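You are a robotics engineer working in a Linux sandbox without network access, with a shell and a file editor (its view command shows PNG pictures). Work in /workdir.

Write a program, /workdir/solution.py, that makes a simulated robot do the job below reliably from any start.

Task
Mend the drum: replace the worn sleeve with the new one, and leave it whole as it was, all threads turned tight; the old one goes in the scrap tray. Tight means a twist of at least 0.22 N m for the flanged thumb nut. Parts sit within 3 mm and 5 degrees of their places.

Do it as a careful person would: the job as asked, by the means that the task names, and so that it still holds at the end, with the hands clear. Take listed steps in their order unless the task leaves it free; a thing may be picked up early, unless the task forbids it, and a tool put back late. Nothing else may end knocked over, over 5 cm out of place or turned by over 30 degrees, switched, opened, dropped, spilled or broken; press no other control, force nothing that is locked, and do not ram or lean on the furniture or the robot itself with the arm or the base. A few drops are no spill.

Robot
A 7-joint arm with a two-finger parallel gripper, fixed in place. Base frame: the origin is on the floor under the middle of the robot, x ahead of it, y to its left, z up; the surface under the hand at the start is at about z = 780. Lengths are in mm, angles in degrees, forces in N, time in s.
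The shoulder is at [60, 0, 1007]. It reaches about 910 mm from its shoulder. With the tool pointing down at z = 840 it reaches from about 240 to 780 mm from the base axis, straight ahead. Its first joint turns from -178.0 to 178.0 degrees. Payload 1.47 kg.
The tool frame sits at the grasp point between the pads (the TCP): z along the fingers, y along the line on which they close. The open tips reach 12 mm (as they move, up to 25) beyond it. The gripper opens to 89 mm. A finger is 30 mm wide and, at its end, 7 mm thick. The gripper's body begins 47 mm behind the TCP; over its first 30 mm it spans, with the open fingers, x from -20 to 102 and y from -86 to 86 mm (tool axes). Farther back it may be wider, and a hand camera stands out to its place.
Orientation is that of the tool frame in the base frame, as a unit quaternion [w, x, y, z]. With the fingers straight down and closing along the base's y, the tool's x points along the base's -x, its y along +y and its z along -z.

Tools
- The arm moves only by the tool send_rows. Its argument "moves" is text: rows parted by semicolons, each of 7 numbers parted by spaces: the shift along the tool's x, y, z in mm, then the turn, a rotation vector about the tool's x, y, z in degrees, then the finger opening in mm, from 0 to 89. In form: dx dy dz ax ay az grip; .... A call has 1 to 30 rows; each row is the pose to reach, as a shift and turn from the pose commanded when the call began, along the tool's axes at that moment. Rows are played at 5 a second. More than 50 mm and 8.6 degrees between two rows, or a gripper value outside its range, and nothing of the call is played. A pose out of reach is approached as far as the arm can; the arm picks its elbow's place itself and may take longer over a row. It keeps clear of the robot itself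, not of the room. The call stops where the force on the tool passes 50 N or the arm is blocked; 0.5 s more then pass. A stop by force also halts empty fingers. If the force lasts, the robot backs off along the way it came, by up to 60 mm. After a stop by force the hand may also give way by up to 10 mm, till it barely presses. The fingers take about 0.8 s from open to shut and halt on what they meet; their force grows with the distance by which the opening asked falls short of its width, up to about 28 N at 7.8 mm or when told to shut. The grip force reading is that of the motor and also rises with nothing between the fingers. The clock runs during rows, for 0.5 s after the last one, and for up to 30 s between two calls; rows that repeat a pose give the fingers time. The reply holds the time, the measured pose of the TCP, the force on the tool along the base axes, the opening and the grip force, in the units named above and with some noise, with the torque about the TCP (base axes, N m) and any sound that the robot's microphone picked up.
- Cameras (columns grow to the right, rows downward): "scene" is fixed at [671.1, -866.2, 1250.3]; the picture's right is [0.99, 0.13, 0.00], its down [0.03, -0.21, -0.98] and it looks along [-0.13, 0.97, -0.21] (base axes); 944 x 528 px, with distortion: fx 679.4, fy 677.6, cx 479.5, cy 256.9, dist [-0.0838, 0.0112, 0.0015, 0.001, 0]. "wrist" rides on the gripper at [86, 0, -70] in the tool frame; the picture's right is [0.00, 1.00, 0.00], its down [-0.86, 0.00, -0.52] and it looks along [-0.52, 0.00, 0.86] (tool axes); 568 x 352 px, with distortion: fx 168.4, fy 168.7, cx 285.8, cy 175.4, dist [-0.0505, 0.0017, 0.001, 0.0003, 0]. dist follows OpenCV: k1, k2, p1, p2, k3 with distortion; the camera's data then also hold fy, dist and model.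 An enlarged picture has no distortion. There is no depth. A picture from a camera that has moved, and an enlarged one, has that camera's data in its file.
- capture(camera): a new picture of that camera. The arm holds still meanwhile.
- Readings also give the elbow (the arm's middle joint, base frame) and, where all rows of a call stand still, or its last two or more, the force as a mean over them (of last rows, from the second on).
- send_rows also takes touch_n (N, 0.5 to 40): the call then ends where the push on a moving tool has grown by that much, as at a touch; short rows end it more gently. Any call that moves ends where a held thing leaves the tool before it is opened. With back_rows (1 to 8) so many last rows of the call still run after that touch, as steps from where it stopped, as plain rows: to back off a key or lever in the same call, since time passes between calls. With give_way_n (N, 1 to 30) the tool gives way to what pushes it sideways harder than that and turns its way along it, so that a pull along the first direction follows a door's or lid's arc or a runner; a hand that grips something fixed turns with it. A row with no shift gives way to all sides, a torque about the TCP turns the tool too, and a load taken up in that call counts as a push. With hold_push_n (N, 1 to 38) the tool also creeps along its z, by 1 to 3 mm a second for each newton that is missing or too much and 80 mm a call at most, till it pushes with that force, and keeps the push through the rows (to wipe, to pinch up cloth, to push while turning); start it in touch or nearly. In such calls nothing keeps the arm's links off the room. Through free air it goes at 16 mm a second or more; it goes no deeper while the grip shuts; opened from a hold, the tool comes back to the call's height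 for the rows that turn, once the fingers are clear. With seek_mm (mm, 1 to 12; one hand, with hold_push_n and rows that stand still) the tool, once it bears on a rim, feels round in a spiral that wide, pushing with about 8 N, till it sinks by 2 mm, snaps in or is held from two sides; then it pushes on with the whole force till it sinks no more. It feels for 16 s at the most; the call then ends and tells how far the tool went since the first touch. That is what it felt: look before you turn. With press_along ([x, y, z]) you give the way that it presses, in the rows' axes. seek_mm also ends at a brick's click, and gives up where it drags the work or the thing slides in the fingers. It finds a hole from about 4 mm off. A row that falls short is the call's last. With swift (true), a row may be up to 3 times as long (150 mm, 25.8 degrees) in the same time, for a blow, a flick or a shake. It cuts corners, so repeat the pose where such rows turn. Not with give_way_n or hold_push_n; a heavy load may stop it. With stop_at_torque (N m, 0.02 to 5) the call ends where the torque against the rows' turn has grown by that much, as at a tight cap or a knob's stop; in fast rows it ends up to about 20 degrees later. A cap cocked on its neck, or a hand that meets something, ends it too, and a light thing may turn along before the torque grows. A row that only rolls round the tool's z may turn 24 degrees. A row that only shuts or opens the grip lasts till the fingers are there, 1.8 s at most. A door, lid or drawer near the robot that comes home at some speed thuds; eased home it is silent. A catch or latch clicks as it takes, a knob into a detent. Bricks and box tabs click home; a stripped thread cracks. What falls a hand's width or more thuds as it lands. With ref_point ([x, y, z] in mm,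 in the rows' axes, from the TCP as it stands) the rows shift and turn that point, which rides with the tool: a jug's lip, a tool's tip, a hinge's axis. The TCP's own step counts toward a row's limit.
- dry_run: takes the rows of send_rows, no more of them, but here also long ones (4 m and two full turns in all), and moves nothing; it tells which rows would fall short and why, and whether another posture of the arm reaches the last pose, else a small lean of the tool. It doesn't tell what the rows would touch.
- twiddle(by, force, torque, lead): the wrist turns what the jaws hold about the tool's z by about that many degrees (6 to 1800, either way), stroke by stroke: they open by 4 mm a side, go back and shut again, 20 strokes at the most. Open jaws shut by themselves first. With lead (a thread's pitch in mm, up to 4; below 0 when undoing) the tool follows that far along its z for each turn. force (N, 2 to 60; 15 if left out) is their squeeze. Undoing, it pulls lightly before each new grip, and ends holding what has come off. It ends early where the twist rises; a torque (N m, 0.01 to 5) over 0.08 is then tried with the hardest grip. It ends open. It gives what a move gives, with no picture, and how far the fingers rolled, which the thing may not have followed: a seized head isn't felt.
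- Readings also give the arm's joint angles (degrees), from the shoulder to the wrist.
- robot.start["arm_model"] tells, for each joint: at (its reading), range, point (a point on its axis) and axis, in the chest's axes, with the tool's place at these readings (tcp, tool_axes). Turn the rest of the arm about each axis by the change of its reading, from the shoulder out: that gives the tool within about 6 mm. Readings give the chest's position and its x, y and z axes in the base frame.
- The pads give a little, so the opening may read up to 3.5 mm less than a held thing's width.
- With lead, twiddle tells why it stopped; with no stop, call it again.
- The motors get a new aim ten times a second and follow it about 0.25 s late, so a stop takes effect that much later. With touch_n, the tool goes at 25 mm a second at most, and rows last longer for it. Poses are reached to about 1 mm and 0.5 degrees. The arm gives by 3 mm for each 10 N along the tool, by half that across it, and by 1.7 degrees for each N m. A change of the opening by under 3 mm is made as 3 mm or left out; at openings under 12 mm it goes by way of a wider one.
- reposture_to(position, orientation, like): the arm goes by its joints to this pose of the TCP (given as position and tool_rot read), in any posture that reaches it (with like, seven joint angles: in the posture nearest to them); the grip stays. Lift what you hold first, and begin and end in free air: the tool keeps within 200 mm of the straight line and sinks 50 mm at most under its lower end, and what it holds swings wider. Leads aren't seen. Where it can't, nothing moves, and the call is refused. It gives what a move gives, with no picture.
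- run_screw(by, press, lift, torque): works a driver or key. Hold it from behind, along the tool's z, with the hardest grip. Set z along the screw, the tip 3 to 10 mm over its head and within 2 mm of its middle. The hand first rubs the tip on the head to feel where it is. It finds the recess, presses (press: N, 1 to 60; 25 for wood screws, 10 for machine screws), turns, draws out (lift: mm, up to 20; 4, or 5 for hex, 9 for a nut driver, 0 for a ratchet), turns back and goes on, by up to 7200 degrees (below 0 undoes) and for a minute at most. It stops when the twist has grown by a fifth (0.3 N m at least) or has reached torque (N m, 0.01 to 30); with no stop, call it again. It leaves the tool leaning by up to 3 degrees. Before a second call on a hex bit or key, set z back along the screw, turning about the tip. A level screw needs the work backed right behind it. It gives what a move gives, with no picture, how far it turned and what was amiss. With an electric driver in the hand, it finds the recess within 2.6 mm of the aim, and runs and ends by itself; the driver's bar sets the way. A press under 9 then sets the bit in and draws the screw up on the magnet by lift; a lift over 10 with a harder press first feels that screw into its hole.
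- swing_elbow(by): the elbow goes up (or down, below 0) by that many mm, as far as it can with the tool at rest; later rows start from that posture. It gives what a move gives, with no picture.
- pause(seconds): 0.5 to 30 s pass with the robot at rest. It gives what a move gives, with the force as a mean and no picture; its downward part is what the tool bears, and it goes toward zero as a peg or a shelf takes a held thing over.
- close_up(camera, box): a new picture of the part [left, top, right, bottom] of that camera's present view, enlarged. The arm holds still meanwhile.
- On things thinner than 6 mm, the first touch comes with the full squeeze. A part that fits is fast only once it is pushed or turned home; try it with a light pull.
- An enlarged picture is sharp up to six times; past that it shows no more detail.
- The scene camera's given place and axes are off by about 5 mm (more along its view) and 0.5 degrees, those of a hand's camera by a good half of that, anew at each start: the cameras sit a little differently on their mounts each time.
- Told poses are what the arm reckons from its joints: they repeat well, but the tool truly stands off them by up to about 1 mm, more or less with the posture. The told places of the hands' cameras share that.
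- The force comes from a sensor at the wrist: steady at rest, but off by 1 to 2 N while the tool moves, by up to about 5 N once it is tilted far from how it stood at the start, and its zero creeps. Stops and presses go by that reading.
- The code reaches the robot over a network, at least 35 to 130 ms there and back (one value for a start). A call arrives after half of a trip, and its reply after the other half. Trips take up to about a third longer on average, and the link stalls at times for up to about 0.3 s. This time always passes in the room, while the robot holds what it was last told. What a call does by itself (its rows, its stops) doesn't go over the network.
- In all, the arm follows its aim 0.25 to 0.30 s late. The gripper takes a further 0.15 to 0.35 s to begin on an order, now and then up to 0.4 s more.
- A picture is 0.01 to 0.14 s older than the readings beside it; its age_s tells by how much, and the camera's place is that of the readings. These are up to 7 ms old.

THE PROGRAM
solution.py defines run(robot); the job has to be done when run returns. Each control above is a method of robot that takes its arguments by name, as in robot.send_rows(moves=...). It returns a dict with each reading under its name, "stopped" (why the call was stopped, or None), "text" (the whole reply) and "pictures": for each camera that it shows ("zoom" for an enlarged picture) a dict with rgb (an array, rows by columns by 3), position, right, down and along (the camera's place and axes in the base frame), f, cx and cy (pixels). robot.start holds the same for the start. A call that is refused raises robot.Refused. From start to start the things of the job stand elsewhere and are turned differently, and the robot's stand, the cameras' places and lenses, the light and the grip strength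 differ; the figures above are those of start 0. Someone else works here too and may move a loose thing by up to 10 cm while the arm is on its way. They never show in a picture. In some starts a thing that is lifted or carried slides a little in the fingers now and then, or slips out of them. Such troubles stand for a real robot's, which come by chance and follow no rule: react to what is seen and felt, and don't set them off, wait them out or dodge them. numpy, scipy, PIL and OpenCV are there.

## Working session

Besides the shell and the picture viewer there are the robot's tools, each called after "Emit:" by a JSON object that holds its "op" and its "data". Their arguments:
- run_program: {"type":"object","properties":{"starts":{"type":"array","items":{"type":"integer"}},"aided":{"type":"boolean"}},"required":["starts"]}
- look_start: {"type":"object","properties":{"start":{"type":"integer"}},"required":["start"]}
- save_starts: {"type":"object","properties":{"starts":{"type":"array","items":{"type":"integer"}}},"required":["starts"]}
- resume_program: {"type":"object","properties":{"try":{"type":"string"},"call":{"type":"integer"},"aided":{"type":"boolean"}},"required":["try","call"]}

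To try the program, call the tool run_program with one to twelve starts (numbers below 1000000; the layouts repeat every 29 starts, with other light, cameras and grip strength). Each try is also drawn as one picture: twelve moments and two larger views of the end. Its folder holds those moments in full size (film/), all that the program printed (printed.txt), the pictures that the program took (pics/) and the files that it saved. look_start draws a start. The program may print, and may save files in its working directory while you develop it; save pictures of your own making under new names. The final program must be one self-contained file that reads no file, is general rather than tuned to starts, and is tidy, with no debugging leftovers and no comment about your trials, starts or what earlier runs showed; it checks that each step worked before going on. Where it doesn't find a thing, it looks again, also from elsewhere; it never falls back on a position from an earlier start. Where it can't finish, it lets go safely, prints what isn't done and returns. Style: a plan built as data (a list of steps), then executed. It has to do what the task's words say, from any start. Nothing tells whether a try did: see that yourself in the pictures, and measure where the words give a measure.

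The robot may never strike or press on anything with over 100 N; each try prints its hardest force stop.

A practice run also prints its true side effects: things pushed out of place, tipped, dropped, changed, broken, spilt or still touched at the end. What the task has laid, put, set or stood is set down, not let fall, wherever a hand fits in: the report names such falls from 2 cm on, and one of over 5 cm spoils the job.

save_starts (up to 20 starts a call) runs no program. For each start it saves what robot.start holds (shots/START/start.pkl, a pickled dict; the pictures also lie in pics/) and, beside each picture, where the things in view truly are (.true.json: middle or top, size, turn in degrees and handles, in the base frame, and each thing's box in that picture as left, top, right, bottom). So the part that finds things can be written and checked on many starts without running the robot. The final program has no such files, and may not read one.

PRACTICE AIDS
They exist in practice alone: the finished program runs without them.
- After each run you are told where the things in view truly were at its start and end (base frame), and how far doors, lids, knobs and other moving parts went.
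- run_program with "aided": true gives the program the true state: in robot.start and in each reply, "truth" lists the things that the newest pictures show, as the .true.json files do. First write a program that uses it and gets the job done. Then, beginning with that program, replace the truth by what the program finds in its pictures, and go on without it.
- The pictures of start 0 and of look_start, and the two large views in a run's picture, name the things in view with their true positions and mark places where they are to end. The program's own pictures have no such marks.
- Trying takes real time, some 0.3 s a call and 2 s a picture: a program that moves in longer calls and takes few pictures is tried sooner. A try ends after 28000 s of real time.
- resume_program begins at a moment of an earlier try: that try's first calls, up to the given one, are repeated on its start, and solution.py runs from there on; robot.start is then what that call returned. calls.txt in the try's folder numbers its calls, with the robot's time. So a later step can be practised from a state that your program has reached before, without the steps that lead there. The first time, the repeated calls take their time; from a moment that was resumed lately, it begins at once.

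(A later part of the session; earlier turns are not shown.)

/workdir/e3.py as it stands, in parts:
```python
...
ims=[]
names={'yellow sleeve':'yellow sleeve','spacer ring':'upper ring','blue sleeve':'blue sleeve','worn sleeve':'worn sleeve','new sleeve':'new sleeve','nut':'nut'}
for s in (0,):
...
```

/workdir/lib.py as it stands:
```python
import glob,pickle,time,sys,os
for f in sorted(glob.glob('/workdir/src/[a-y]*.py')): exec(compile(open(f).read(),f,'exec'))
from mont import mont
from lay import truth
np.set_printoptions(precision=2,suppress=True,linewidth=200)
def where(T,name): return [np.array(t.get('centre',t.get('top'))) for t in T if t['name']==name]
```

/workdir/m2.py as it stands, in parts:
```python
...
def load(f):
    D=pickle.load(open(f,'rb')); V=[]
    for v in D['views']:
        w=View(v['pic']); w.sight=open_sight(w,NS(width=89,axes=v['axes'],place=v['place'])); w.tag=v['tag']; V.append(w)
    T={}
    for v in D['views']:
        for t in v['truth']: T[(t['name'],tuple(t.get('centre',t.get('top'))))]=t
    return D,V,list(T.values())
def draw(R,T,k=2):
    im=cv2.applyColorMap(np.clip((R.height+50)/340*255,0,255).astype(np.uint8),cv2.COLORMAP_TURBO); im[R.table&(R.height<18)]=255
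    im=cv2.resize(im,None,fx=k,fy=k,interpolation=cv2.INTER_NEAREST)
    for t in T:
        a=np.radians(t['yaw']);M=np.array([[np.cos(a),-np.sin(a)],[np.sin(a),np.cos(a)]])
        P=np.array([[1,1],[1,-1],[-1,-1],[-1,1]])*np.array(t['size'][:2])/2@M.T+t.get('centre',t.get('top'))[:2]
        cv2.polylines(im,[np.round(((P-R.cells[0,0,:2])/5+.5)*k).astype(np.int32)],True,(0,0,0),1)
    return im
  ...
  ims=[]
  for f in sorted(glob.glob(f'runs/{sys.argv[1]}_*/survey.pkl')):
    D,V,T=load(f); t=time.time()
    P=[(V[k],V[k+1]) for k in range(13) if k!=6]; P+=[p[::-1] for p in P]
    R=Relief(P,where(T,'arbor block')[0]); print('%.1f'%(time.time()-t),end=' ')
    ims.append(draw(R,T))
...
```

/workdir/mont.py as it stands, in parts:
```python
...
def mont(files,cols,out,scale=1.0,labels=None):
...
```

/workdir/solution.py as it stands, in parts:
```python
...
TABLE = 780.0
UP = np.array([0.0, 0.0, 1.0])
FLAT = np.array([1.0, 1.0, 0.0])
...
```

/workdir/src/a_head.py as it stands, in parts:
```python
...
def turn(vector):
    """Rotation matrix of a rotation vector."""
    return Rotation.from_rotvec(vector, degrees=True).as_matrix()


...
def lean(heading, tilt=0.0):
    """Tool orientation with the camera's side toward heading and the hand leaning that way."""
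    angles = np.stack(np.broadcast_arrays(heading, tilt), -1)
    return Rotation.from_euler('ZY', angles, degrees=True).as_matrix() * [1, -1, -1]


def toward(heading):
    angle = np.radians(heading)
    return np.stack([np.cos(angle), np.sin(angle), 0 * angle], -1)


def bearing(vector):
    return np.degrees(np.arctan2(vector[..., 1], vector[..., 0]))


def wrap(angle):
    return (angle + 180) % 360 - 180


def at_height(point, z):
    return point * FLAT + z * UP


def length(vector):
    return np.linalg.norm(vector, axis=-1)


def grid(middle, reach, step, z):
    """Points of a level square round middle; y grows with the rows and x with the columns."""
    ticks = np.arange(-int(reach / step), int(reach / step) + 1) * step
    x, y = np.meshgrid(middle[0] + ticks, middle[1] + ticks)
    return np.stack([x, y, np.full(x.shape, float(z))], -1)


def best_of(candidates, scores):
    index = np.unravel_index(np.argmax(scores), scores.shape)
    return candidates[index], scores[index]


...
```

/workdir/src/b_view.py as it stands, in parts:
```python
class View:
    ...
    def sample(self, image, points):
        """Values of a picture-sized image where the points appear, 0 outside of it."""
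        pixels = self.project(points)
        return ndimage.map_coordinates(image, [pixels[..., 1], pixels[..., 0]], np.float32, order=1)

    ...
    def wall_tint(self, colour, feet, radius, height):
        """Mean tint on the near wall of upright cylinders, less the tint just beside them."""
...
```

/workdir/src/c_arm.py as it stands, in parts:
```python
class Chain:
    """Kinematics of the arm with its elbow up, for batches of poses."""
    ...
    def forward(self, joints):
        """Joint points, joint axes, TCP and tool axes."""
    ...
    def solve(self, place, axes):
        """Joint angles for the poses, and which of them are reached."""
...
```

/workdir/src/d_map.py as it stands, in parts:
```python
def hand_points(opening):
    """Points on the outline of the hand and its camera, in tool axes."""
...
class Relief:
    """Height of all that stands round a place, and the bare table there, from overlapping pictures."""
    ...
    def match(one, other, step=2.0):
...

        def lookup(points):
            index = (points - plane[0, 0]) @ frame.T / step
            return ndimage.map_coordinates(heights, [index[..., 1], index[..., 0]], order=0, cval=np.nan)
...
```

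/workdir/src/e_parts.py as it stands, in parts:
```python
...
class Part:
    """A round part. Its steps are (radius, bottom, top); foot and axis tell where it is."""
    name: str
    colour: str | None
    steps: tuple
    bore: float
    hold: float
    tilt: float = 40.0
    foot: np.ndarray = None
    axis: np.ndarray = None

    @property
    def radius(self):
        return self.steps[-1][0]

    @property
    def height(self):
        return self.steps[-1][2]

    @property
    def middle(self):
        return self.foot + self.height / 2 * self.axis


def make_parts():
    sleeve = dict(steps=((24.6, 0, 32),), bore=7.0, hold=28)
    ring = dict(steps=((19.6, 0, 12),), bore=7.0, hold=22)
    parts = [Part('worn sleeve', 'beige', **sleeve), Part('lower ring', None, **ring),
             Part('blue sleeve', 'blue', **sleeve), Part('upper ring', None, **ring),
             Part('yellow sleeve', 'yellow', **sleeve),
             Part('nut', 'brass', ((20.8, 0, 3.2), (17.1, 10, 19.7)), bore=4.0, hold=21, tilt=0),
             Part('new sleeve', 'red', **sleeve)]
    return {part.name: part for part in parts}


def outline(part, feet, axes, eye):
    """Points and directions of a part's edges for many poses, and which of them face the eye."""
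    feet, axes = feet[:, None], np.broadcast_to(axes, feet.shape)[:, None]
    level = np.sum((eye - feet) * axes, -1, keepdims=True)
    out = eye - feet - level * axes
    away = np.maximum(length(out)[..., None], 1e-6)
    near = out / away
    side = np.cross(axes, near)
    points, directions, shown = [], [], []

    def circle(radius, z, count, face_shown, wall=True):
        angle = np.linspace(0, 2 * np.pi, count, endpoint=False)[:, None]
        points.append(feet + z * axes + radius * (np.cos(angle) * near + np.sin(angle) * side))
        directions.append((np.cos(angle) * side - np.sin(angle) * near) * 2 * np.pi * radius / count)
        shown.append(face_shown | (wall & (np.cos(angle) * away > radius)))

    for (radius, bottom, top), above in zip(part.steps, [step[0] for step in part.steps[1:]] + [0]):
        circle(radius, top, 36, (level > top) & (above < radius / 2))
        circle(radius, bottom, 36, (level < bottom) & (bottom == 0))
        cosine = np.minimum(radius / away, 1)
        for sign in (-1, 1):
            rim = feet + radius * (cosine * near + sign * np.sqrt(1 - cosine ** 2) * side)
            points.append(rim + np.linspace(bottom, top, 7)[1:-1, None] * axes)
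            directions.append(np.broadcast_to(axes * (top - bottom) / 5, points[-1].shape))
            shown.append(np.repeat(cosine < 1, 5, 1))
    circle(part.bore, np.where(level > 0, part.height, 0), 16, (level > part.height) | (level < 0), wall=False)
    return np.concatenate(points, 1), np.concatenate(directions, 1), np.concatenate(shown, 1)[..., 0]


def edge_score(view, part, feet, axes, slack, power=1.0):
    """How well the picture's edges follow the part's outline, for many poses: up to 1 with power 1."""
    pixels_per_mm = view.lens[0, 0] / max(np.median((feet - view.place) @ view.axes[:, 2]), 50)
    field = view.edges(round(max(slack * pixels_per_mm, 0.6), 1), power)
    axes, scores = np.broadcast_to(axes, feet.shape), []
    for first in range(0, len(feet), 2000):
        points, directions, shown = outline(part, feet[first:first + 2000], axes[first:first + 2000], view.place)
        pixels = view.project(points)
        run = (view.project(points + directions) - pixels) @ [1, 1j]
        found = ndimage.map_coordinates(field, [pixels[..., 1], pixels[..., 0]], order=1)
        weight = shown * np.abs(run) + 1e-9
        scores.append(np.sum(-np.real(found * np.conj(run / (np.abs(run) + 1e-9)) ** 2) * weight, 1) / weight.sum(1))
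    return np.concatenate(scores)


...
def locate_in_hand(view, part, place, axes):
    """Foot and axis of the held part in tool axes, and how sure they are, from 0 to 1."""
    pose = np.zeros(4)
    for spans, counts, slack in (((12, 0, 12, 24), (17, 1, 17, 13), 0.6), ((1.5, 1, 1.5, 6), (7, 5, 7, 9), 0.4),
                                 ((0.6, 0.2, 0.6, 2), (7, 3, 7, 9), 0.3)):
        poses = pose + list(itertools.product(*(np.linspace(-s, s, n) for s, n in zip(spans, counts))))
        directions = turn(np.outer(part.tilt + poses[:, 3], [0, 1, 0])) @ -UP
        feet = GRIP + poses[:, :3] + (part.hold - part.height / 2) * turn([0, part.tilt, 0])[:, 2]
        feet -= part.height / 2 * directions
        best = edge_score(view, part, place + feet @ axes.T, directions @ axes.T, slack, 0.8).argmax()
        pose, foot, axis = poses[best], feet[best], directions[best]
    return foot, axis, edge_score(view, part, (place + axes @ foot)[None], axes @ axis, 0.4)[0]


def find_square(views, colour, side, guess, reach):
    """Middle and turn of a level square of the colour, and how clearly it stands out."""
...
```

View /workdir/v/a.jpg

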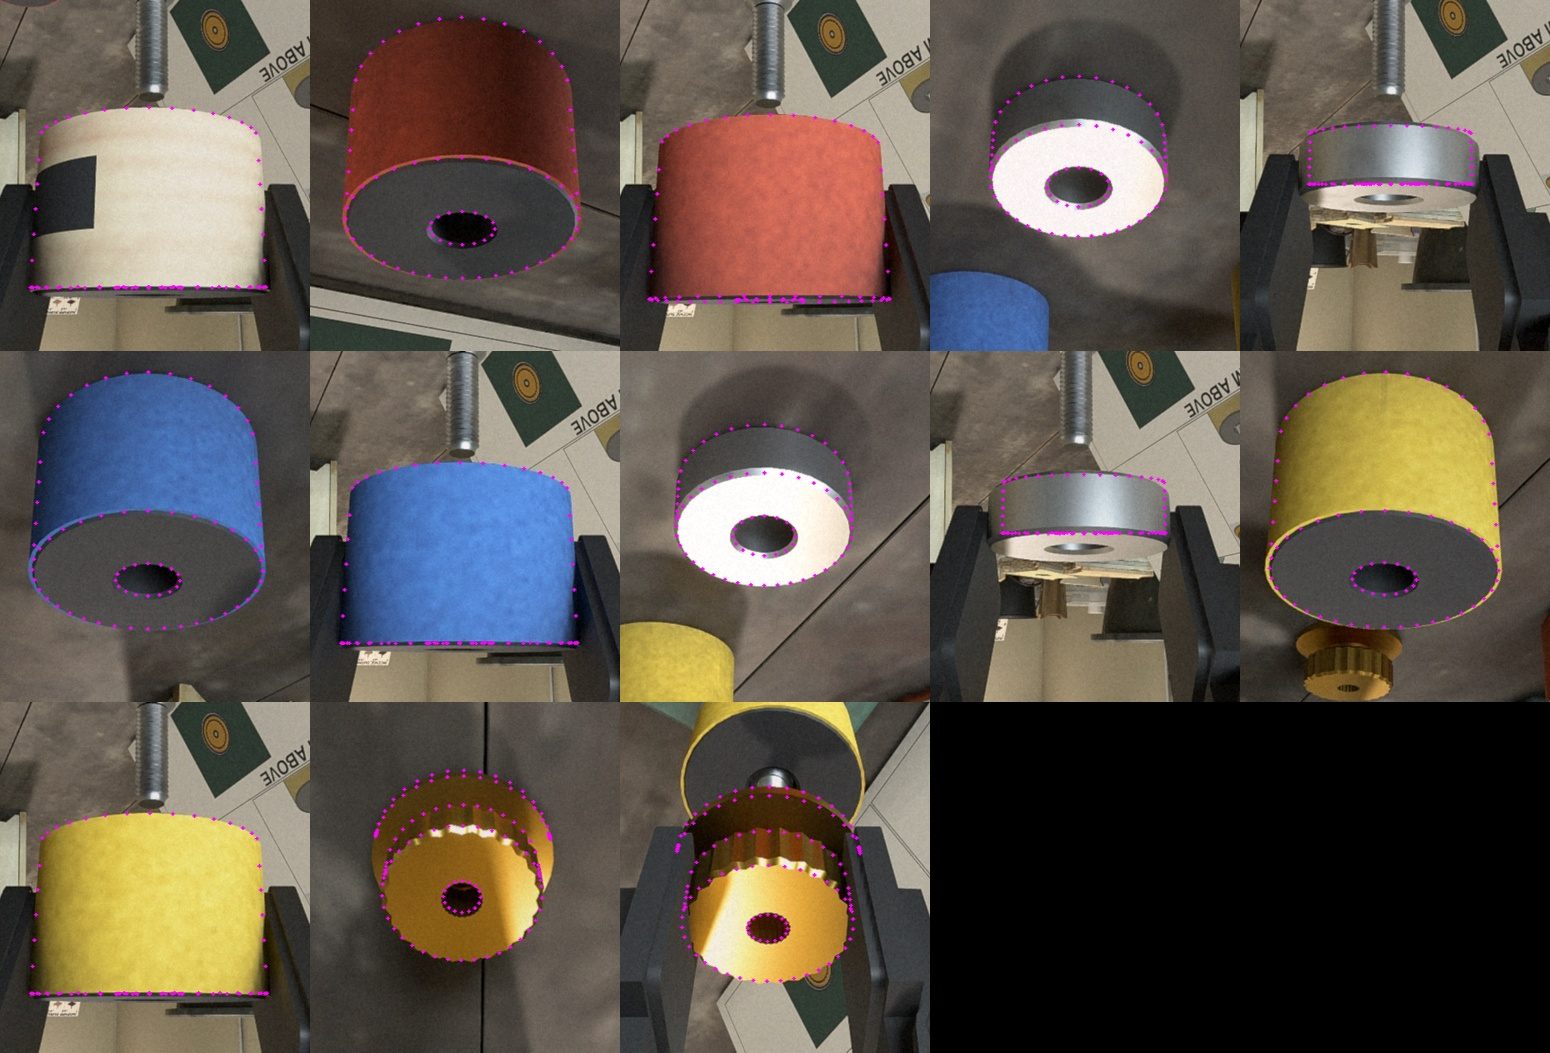

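```bash
cd /workdir; python3 - <<'E'
s=open('src/e_parts.py').read()
s=s.replace("""    def circle(radius, z, count, face_shown, wall=True):""","""    def circle(radius, z, count, over_face, wall=True):""")
s=s.replace("""        shown.append(face_shown | (wall & (np.cos(angle) * away > radius)))""","""        face = np.clip((2 * radius * over_face / away - 1) / 2, 0, 1)
        shown.append(np.maximum(face, wall & (np.cos(angle) * away > radius)))""")
s=s.replace("(level > top) & (above < radius / 2)","(level - top) * (above < radius / 2)").replace("(level < bottom) & (bottom == 0)","(bottom - level) * (bottom < 1)").replace("(level > part.height) | (level < 0)","np.maximum(level - part.height, -level)")
s=s.replace("((19.6, 0, 12),)","((20, 0.8, 11), (19.1, 11.9, 12))")
s=s.replace("def edge_score(view, part, feet, axes, slack, power=1.0):","def edge_score(view, part, feet, axes, slack, power=1.0, summed=False):")
s=s.replace("""        scores.append(np.sum(-np.real(found * np.conj(run / (np.abs(run) + 1e-9)) ** 2) * weight, 1) / weight.sum(1))""","""        match = -np.real(found * np.exp(-2j * np.angle(run)))
        scores.append(np.sum(match * weight, 1) / (1 if summed else weight.sum(1)))""")
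s=s.replace("directions @ axes.T, slack, 0.8)","directions @ axes.T, slack, 0.8, True)")
s=s.replace('''    @property
    def middle(self):''','''    @property
    def girth(self):
        return max(step[0] for step in self.steps)

    @property
    def opening(self):
        return 2 * self.radius + 16

    @property
    def middle(self):''')
open('src/e_parts.py','w').write(s)
s=open('src/d_map.py').read()
s=s.replace("""
        def lookup(points):""","""        heights -= np.median(heights[np.abs(heights) < 30]) if np.any(np.abs(heights) < 30) else 0

        def lookup(points):""")
open('src/d_map.py','w').write(s)
E
python3 e3.py | grep -v before
cat > src/f_bench.py <<'E'
def beyond_square(points, middle, angle, side):
    """How far the points lie outside a level square; below 0 inside it."""
    over = np.abs((points - middle) @ turn(angle * UP))[..., :2] - side / 2
    return length(np.maximum(over, 0)) + np.minimum(over.max(-1), 0)


def beyond_cylinder(points, foot, axis, radius, height):
    level = (points - foot) @ axis
    aside = length(points - foot - level[..., None] * axis) - radius
    return np.hypot(np.maximum(aside, 0), np.maximum(np.abs(level - height / 2) - height / 2, 0))


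@dataclass
class Grasp:
    """A place for the grip point, the tool's axes there, and the room that is left round the hand."""
    point: np.ndarray
    axes: np.ndarray
    room: float
    cost: float


class Bench:
    """What is known of the things on the table, and where the hand fits between them."""

    def __init__(self, chain):
        self.chain = chain
        self.parts = make_parts()
        self.stack = list(self.parts.values())[:-1]
        self.arbor = self.tray = self.relief = None
        self.block_turn = self.tray_turn = 0.0

    def stack_top(self):
        return SEAT + sum(part.height for part in self.stack)

    def set_arbor(self, place):
        self.arbor, level = at_height(place, TABLE), SEAT
        for part in self.stack:
            part.foot, part.axis = at_height(place, level), UP
            level += part.height

    def loose_parts(self):
        return [part for part in self.parts.values() if part.foot is not None and part not in self.stack]

    def ground(self, points):
        """Height of what a part would stand on at the points."""
        return np.select([beyond_square(points, self.arbor, self.block_turn, BLOCK_SIDE) < 0,
                          beyond_square(points, self.tray, self.tray_turn, TRAY_SIDE) < 0],
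                         [BLOCK_TOP, TRAY_FLOOR], TABLE)

    def set_relief(self, relief):
        """Keep the relief as the map of all that is not a thing of the job."""
        cells, height = relief.cells, relief.height
        known = (height < 65) & ((beyond_square(cells, self.arbor, self.block_turn, BLOCK_SIDE) < 18)
                                 | (beyond_square(cells, self.tray, self.tray_turn, TRAY_SIDE) < 20))
        known |= length(cells - self.arbor) < 50
        for part in self.loose_parts():
            known |= (length((cells - part.middle) * FLAT) < 45) & (TABLE + height < part.middle[2] + 45)
        height = np.where(known | (height < 20), -1, ndimage.grey_closing(height, 9) + 8)
        levels = np.arange(0, height.max() + 60, relief.CELL)
        self.relief = relief
        self.distance = ndimage.distance_transform_edt(levels[:, None, None] > height, relief.CELL)
        top = ndimage.binary_opening(ndimage.binary_closing(relief.table | known | (height > 0), iterations=2), iterations=3)
        self.from_edge = ndimage.distance_transform_edt(top, relief.CELL)

    def room(self, points, skip=()):
        """Free distance round the points. That to the job's own things counts more, as they are known better."""
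        index = (points - self.relief.cells[0, 0]) / self.relief.CELL
        other = ndimage.map_coordinates(self.distance, np.moveaxis(index, -1, 0)[::-1], order=1, mode='nearest')
        z = points[..., 2]
        block = np.maximum(beyond_square(points, self.arbor, self.block_turn, BLOCK_SIDE), 0)
        wall = np.maximum(np.abs(beyond_square(points, self.tray, self.tray_turn, TRAY_SIDE) + 2) - 5, 0)
        own = [np.hypot(block, np.maximum(z - BLOCK_TOP, 0)), np.hypot(wall, np.maximum(z - TRAY_RIM, 0))]
        if 'drum' not in skip:
            own.append(beyond_cylinder(points, self.arbor, UP, 8, ARBOR_TIP - TABLE))
            own.append(beyond_cylinder(points, self.arbor, UP, 25, self.stack_top() - TABLE))
        own += [beyond_cylinder(points, part.foot, part.axis, part.girth, part.height)
                for part in self.loose_parts() if part not in skip]
        return np.minimum(other, 2.5 * np.min(own, 0))

    def arm_room(self, joints, opening, skip=(), load=()):
        """Least room round the hand, its load and the forearm, for each set of joint angles."""
        points, hinges, tcp, tool = self.chain.forward(joints)
        hand = np.vstack([hand_points(opening), *load])
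        wrist = points[:, 5]
        balls = [(tcp - back * tool[:, :, 2], 38) for back in (185, 215, 245)]
        balls += [(wrist + aside * hinges[:, 5], 48) for aside in (-35, 0, 35)]
        balls += [(wrist - back * hinges[:, 4], 55) for back in (60, 120, 180, 240)]
        rooms = [self.room(middle, skip) - radius for middle, radius in balls]
        rooms = [np.where(middle[:, 2] - radius > TABLE + 320, 99, room) for room, (middle, radius) in zip(rooms, balls)]
        rooms.append(np.concatenate([self.room(tcp[k:k + 200, None] + hand @ tool[k:k + 200].transpose(0, 2, 1), skip).min(1)
                                     for k in range(0, len(tcp), 200)]))
        return np.min(rooms, 0)

    def strain(self, points, axes):
        """Joint angles that bring the grip point to the points, and how awkward they are."""
        joints, reached = self.chain.solve(points - axes @ GRIP, axes)
        low, high = np.array([-150, -15, -90, 35, -85, 35, -130]), np.array([150, 80, 90, 128, 85, 135, 130])
        over = np.maximum(np.maximum(low - joints, joints - high), 0)
        return joints, np.where(reached & (over.max(1) < 22), (over ** 2).sum(1) / 30, np.inf)

    def side(self, point, axes):
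        """To which side the camera is turned from the line between shoulder and point."""
        return np.sign(wrap(bearing(axes[..., 0]) - bearing(point - self.chain.shoulder)))

    def grasp(self, points, tilt, opening, skip=(), side=0, costs=0.0, spacing=5):
        """The best way for the hand to come straight down to one of the points, or None."""
        points = np.reshape(points, (-1, 3))
        turns = np.arange(-160, 161, spacing)
        headings = (bearing(points - self.chain.shoulder)[:, None] + turns).ravel()
        costs = np.repeat(costs + np.zeros(len(points)), len(turns))
        points, axes = np.repeat(points, len(turns), 0), lean(headings, tilt)
        joints, strain = self.strain(points, axes)
        costs += strain + self.strain(at_height(points, HOVER), axes)[1] + 6 * (self.side(points, axes) == -side)
        fit = np.flatnonzero(np.isfinite(costs))
        if not len(fit):
            return None
        room = self.arm_room(joints[fit], opening, skip)
        costs = costs[fit] + 600 / np.clip(room, 0.1, 50)
        best = costs.argmin()
        return Grasp(points[fit[best]], axes[fit[best]], room[best], costs[best]) if room[best] > 3 else None

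    def arbor_grasp(self, part, level, side=0):
        return self.grasp(at_height(self.arbor, level + part.hold), part.tilt, part.opening, ('drum', part), side)

    def table_grasp(self, part, side=0):
        return self.grasp(part.foot + part.hold * UP, part.tilt, part.opening, (part,), side)

    def tray_grasp(self, part, side=0):
        return self.grasp(at_height(self.tray, TRAY_FLOOR + part.hold), part.tilt, part.opening, (part,), side)

    def lanes(self):
        """Points that the hand has yet to pass at the drum, at the tray and at the new sleeve."""
        worn, new = self.parts['worn sleeve'], self.parts['new sleeve']
        grasps = [self.arbor_grasp(worn, SEAT), self.tray_grasp(worn) if worn in self.stack else None,
                  self.table_grasp(new) if new in self.loose_parts() else None]
        points = np.vstack([self.arbor] + [g.point + (hand_points(new.opening) - GRIP) @ g.axes.T for g in grasps if g])
        return points[points[:, 2] < TABLE + 50]

    def free_spot(self, part, side):
        """The grasp at a bare spot of the table where the part is out of the way."""
        spots, from_edge = self.relief.cells[::5, ::5].reshape(-1, 3), self.from_edge[::5, ::5].ravel()
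        gap = np.min([self.room(spots + 15 * UP, (part,)),
                      beyond_square(spots, self.arbor, self.block_turn, BLOCK_SIDE),
                      beyond_square(spots, self.tray, self.tray_turn, TRAY_SIDE),
                      *(length((spots - other.middle) * FLAT) - other.girth
                        for other in self.loose_parts() if other is not part)], 0)
        lane = length((spots[:, None] - self.lanes()) * FLAT).min(1)
        costs = (length(spots - self.arbor) / 20 + 40 * (lane < 45)
                 - np.minimum(gap, 70) / 3 - np.minimum(from_edge, 150) / 5)
        order = [k for k in np.argsort(costs) if gap[k] > 45 and from_edge[k] > 65]
        for first in range(0, len(order), 100):
            some = order[first:first + 100]
            grasp = self.grasp(spots[some] + part.hold * UP, part.tilt, part.opening, (part,), side, costs[some], 20)
            if grasp and grasp.room > 15:
                return grasp
        return None
E
cat > p1.py <<'E'
from m2 import *
def find_sleeve(B,V,part):
    feet=grid(B.arbor,420,6,TABLE); feet[...,2]=B.ground(feet)
    seen=sum(v.sample(v.sight,feet) for v in V)
    sc=sum(v.wall_tint('red',feet,25,32) for v in V)/np.maximum(seen,3)
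    sc[beyond_square(feet,B.tray,B.tray_turn,TRAY_SIDE)<20]=0
    f,s=best_of(feet,sc); s2=sc[length(feet-f)>70].max()
    g=grid(f,10,1,f[2]).reshape(-1,3)
    f2,e=best_of(g,np.mean([edge_score(v,part,g,UP,1) for v in V if v.sample(v.sight,f[None])>0.5],0))
    return f,f2,s,s2,e
ims=[]
for f in sorted(glob.glob(f'runs/{sys.argv[1]}_*/survey.pkl')):
    D,V,T=load(f); B=Bench(Chain(D['start'])); V=V[:14]
    B.set_arbor(where(T,'arbor block')[0]); tr={t['name']:t for t in T}
    t0=time.time()
    m,B.block_turn,sb=find_square(V,'green',120,at_height(B.arbor,804),6)
    B.tray,B.tray_turn,st=find_square(V,'orange',130,at_height(B.arbor,815),480)
    N=B.parts['new sleeve']; f1,N.foot,s,s2,e=find_sleeve(B,V,N); N.axis=UP; n=where(T,'new sleeve')[0]
    print(f[14:16],'blk %d %.2f'%((B.block_turn-tr['arbor block']['yaw']+45)%90-45,sb),'tray',(B.tray-where(T,'scrap')[0])[:2].round(),'%d %.2f'%((B.tray_turn-tr['scrap']['yaw']+45)%90-45,st),'new',(f1-n)[:2],(N.middle-n),'%.2f %.2f %.2f'%(s,s2,e),'t%.0f'%(time.time()-t0))
    cache=f.replace('survey','relief')
    if os.path.exists(cache): R=Relief.__new__(Relief); R.__dict__=pickle.load(open(cache,'rb'))
    else:
        P=[(V[k],V[k+1]) for k in range(13) if k!=6]; P+=[p[::-1] for p in P]; R=Relief(P,B.arbor); pickle.dump(R.__dict__,open(cache,'wb'))
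    t0=time.time(); B.set_relief(R); im=draw(R,T); o=[]
    def show(g,col):
        if g is None: o.append('NONE'); return 0
        o.append('%d/%d/%d'%(wrap(bearing(g.axes[:,0])-bearing(g.point-B.chain.shoulder)),g.room,g.cost))
        px=lambda p:np.round(((p-R.cells[0,0])[:2]/5+.5)*2).astype(int).tolist()
        cv2.circle(im,px(g.point),9,col,2); cv2.line(im,px(g.point),px(g.point+146*toward(bearing(g.axes[:,0]))),col,1); return B.side(g.point,g.axes)
    side=0
    while B.stack:
        p=B.stack[-1]; 
        if p.tilt: side=show(B.arbor_grasp(p,p.foot[2],side),(0,0,0))
        B.stack.pop(); p.foot=None
        if B.stack: g=B.free_spot(p,side); show(g,(255,0,255)); p.foot=at_height(g.point,780) if g else None
        else: show(B.tray_grasp(p,side),(0,128,255))
    show(B.table_grasp(N,side),(0,0,255))
    print('   ',*o,'t%.0f'%(time.time()-t0)); ims.append(im)
mont(ims,4,'v/a.png',0.9)
E
time python3 p1.py 009
```

```text
   held worn sleeve [ 0.25 -1.07  0.23] [-1.56  0.47] 0.81
12 blk 0 0.10 tray [ 3. -4.] -2 0.34 new [-339.  254.] [-349.  244.  -24.] 0.55 0.29 0.09 t2
    -40/53/-34 -135/83/12 -80/65/-33 -135/77/12 0/43/-29 -130/58/12 -100/29/-22 -135/49/12 120/34/-20 -135/40/14 120/27/27 NONE t3
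13 blk 0 0.13 tray [ 0. -5.] 3 0.38 new [260. 364.] [270. 361.   0.] 0.40 0.36 0.09 t2
    20/51/-34 -100/53/12 -80/65/-33 -95/51/12 -120/49/-29 -90/53/12 -20/45/-25 -90/50/12 0/61/-20 -95/43/13 -80/27/21 -130/11/53 t4
14 blk -1 0.13 tray [0. 3.] 0 0.38 new [ 15. 399.] [ 25. 404.   0.] 0.41 0.34 0.08 t2
    -120/59/-32 -80/37/15 -80/43/-28 -70/40/14 0/67/-27 -70/36/16 60/56/-26 -70/37/15 -140/38/-24 -70/16/37 120/24/30 -135/5/113 t4
15 blk 0 0.13 tray [-2.  1.] -1 0.32 new [-38. 563.] [-37. 566.   0.] 0.42 0.30 0.14 t2
    40/50/-34 -45/49/12 -40/50/-30 -45/48/12 -40/44/-29 -55/42/14 -60/56/-27 -60/42/14 -40/35/-24 -70/36/16 -135/24/24 NONE t4
16 blk 0 0.10 tray [ 0. -1.] 1 0.38 new [ 1. -4.] [ 3. -1.  0.] 0.41 0.27 0.65 t2
    -120/50/-33 90/68/12 20/45/-23 90/69/12 -139/61/-19 90/68/12 -140/57/-14 90/66/12 60/63/-12 130/43/13 80/28/21 -135/25/29 t3
17 blk 0 0.12 tray [ 5. -4.] -3 0.37 new [-364.  342.] [-374.  332.    0.] 0.37 0.31 0.04 t2
    -120/80/-34 -85/53/12 -60/56/-33 -79/49/12 -120/73/-30 -79/40/14 -140/37/-27 -79/41/14 -140/44/-24 -79/38/15 -120/28/21 85/27/27 t3
18 blk 0 0.12 tray [ 7. -2.] 1 0.33 new [-459.  297.] [-469.  298.    0.] 0.58 0.44 0.13 t2
    20/51/-33 -125/50/12 -100/53/-33 -120/50/12 -20/58/-29 -115/50/12 80/45/-23 -120/44/13 80/86/-20 -130/34/17 -130/21/27 NONE t3
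19 blk 0 0.05 tray [ 1. -9.] 0 0.34 new [-5.  1.] [-5. -1.  0.] 0.60 0.46 0.60 t2
    80/56/-25 -110/50/12 -80/56/-31 -100/53/12 0/52/-27 -95/49/12 0/45/-27 -95/49/12 0/46/-24 -100/43/13 -95/21/27 -125/46/13 t3
20 blk 1 0.11 tray [-6. -5.] 1 0.37 new [373.  44.] [383.  54. -24.] 0.40 0.26 -0.01 t2
    -120/53/-34 -130/55/12 -140/53/-28 -125/53/12 -140/37/-27 -120/52/12 -120/61/-20 -120/53/12 -140/25/-19 -75/43/13 -80/25/23 -135/17/34 t3
21 blk -1 0.12 tray [4. 4.] 0 0.33 new [-339.  272.] [-340.  282.    0.] 0.40 0.38 0.10 t2
    -20/51/-33 -75/42/14 -80/52/-28 -75/44/13 0/48/-27 -75/42/14 60/58/-22 -75/35/16 -120/47/-19 -115/21/27 100/26/28 NONE t3
22 blk 0 0.10 tray [-6. -3.] 0 0.34 new [322. 287.] [326. 295.   0.] 0.50 0.29 0.09 t2
    -120/83/-31 -110/52/12 -140/44/-31 -100/54/12 -140/54/-30 -90/55/12 -100/52/-30 -95/50/12 120/39/-21 -95/43/13 -120/28/21 80/38/21 t3
23 blk 1 0.09 tray [10.  2.] 1 0.36 new [7. 2.] [5. 2. 0.] 0.47 0.29 0.54 t1
    -40/99/-22 140/52/12 -120/46/-16 140/47/12 -40/68/-14 145/45/15 140/20/-13 145/41/17 140/17/-4 145/29/24 40/20/29 -135/12/55 t3Traceback (most recent call last):
  File "/workdir/e3.py", line 24, in <module>
    if s==0: ims.append(overlay(v,part,ft,ax)[:,130:440])
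                        ~~~~~~~^^^^^^^^^^^^^^
  File "/workdir/e1.py", line 6, in overlay
    for q in v.project(p[s]): cv2.circle(im,np.round(q*8).astype(int).tolist(),10,(255,0,255),-1,cv2.LINE_AA,3)
                       ~^^^
IndexError: arrays used as indices must be of integer (or boolean) type

real	3m12.664s
user	3m16.510s
sys	0m20.420s
```

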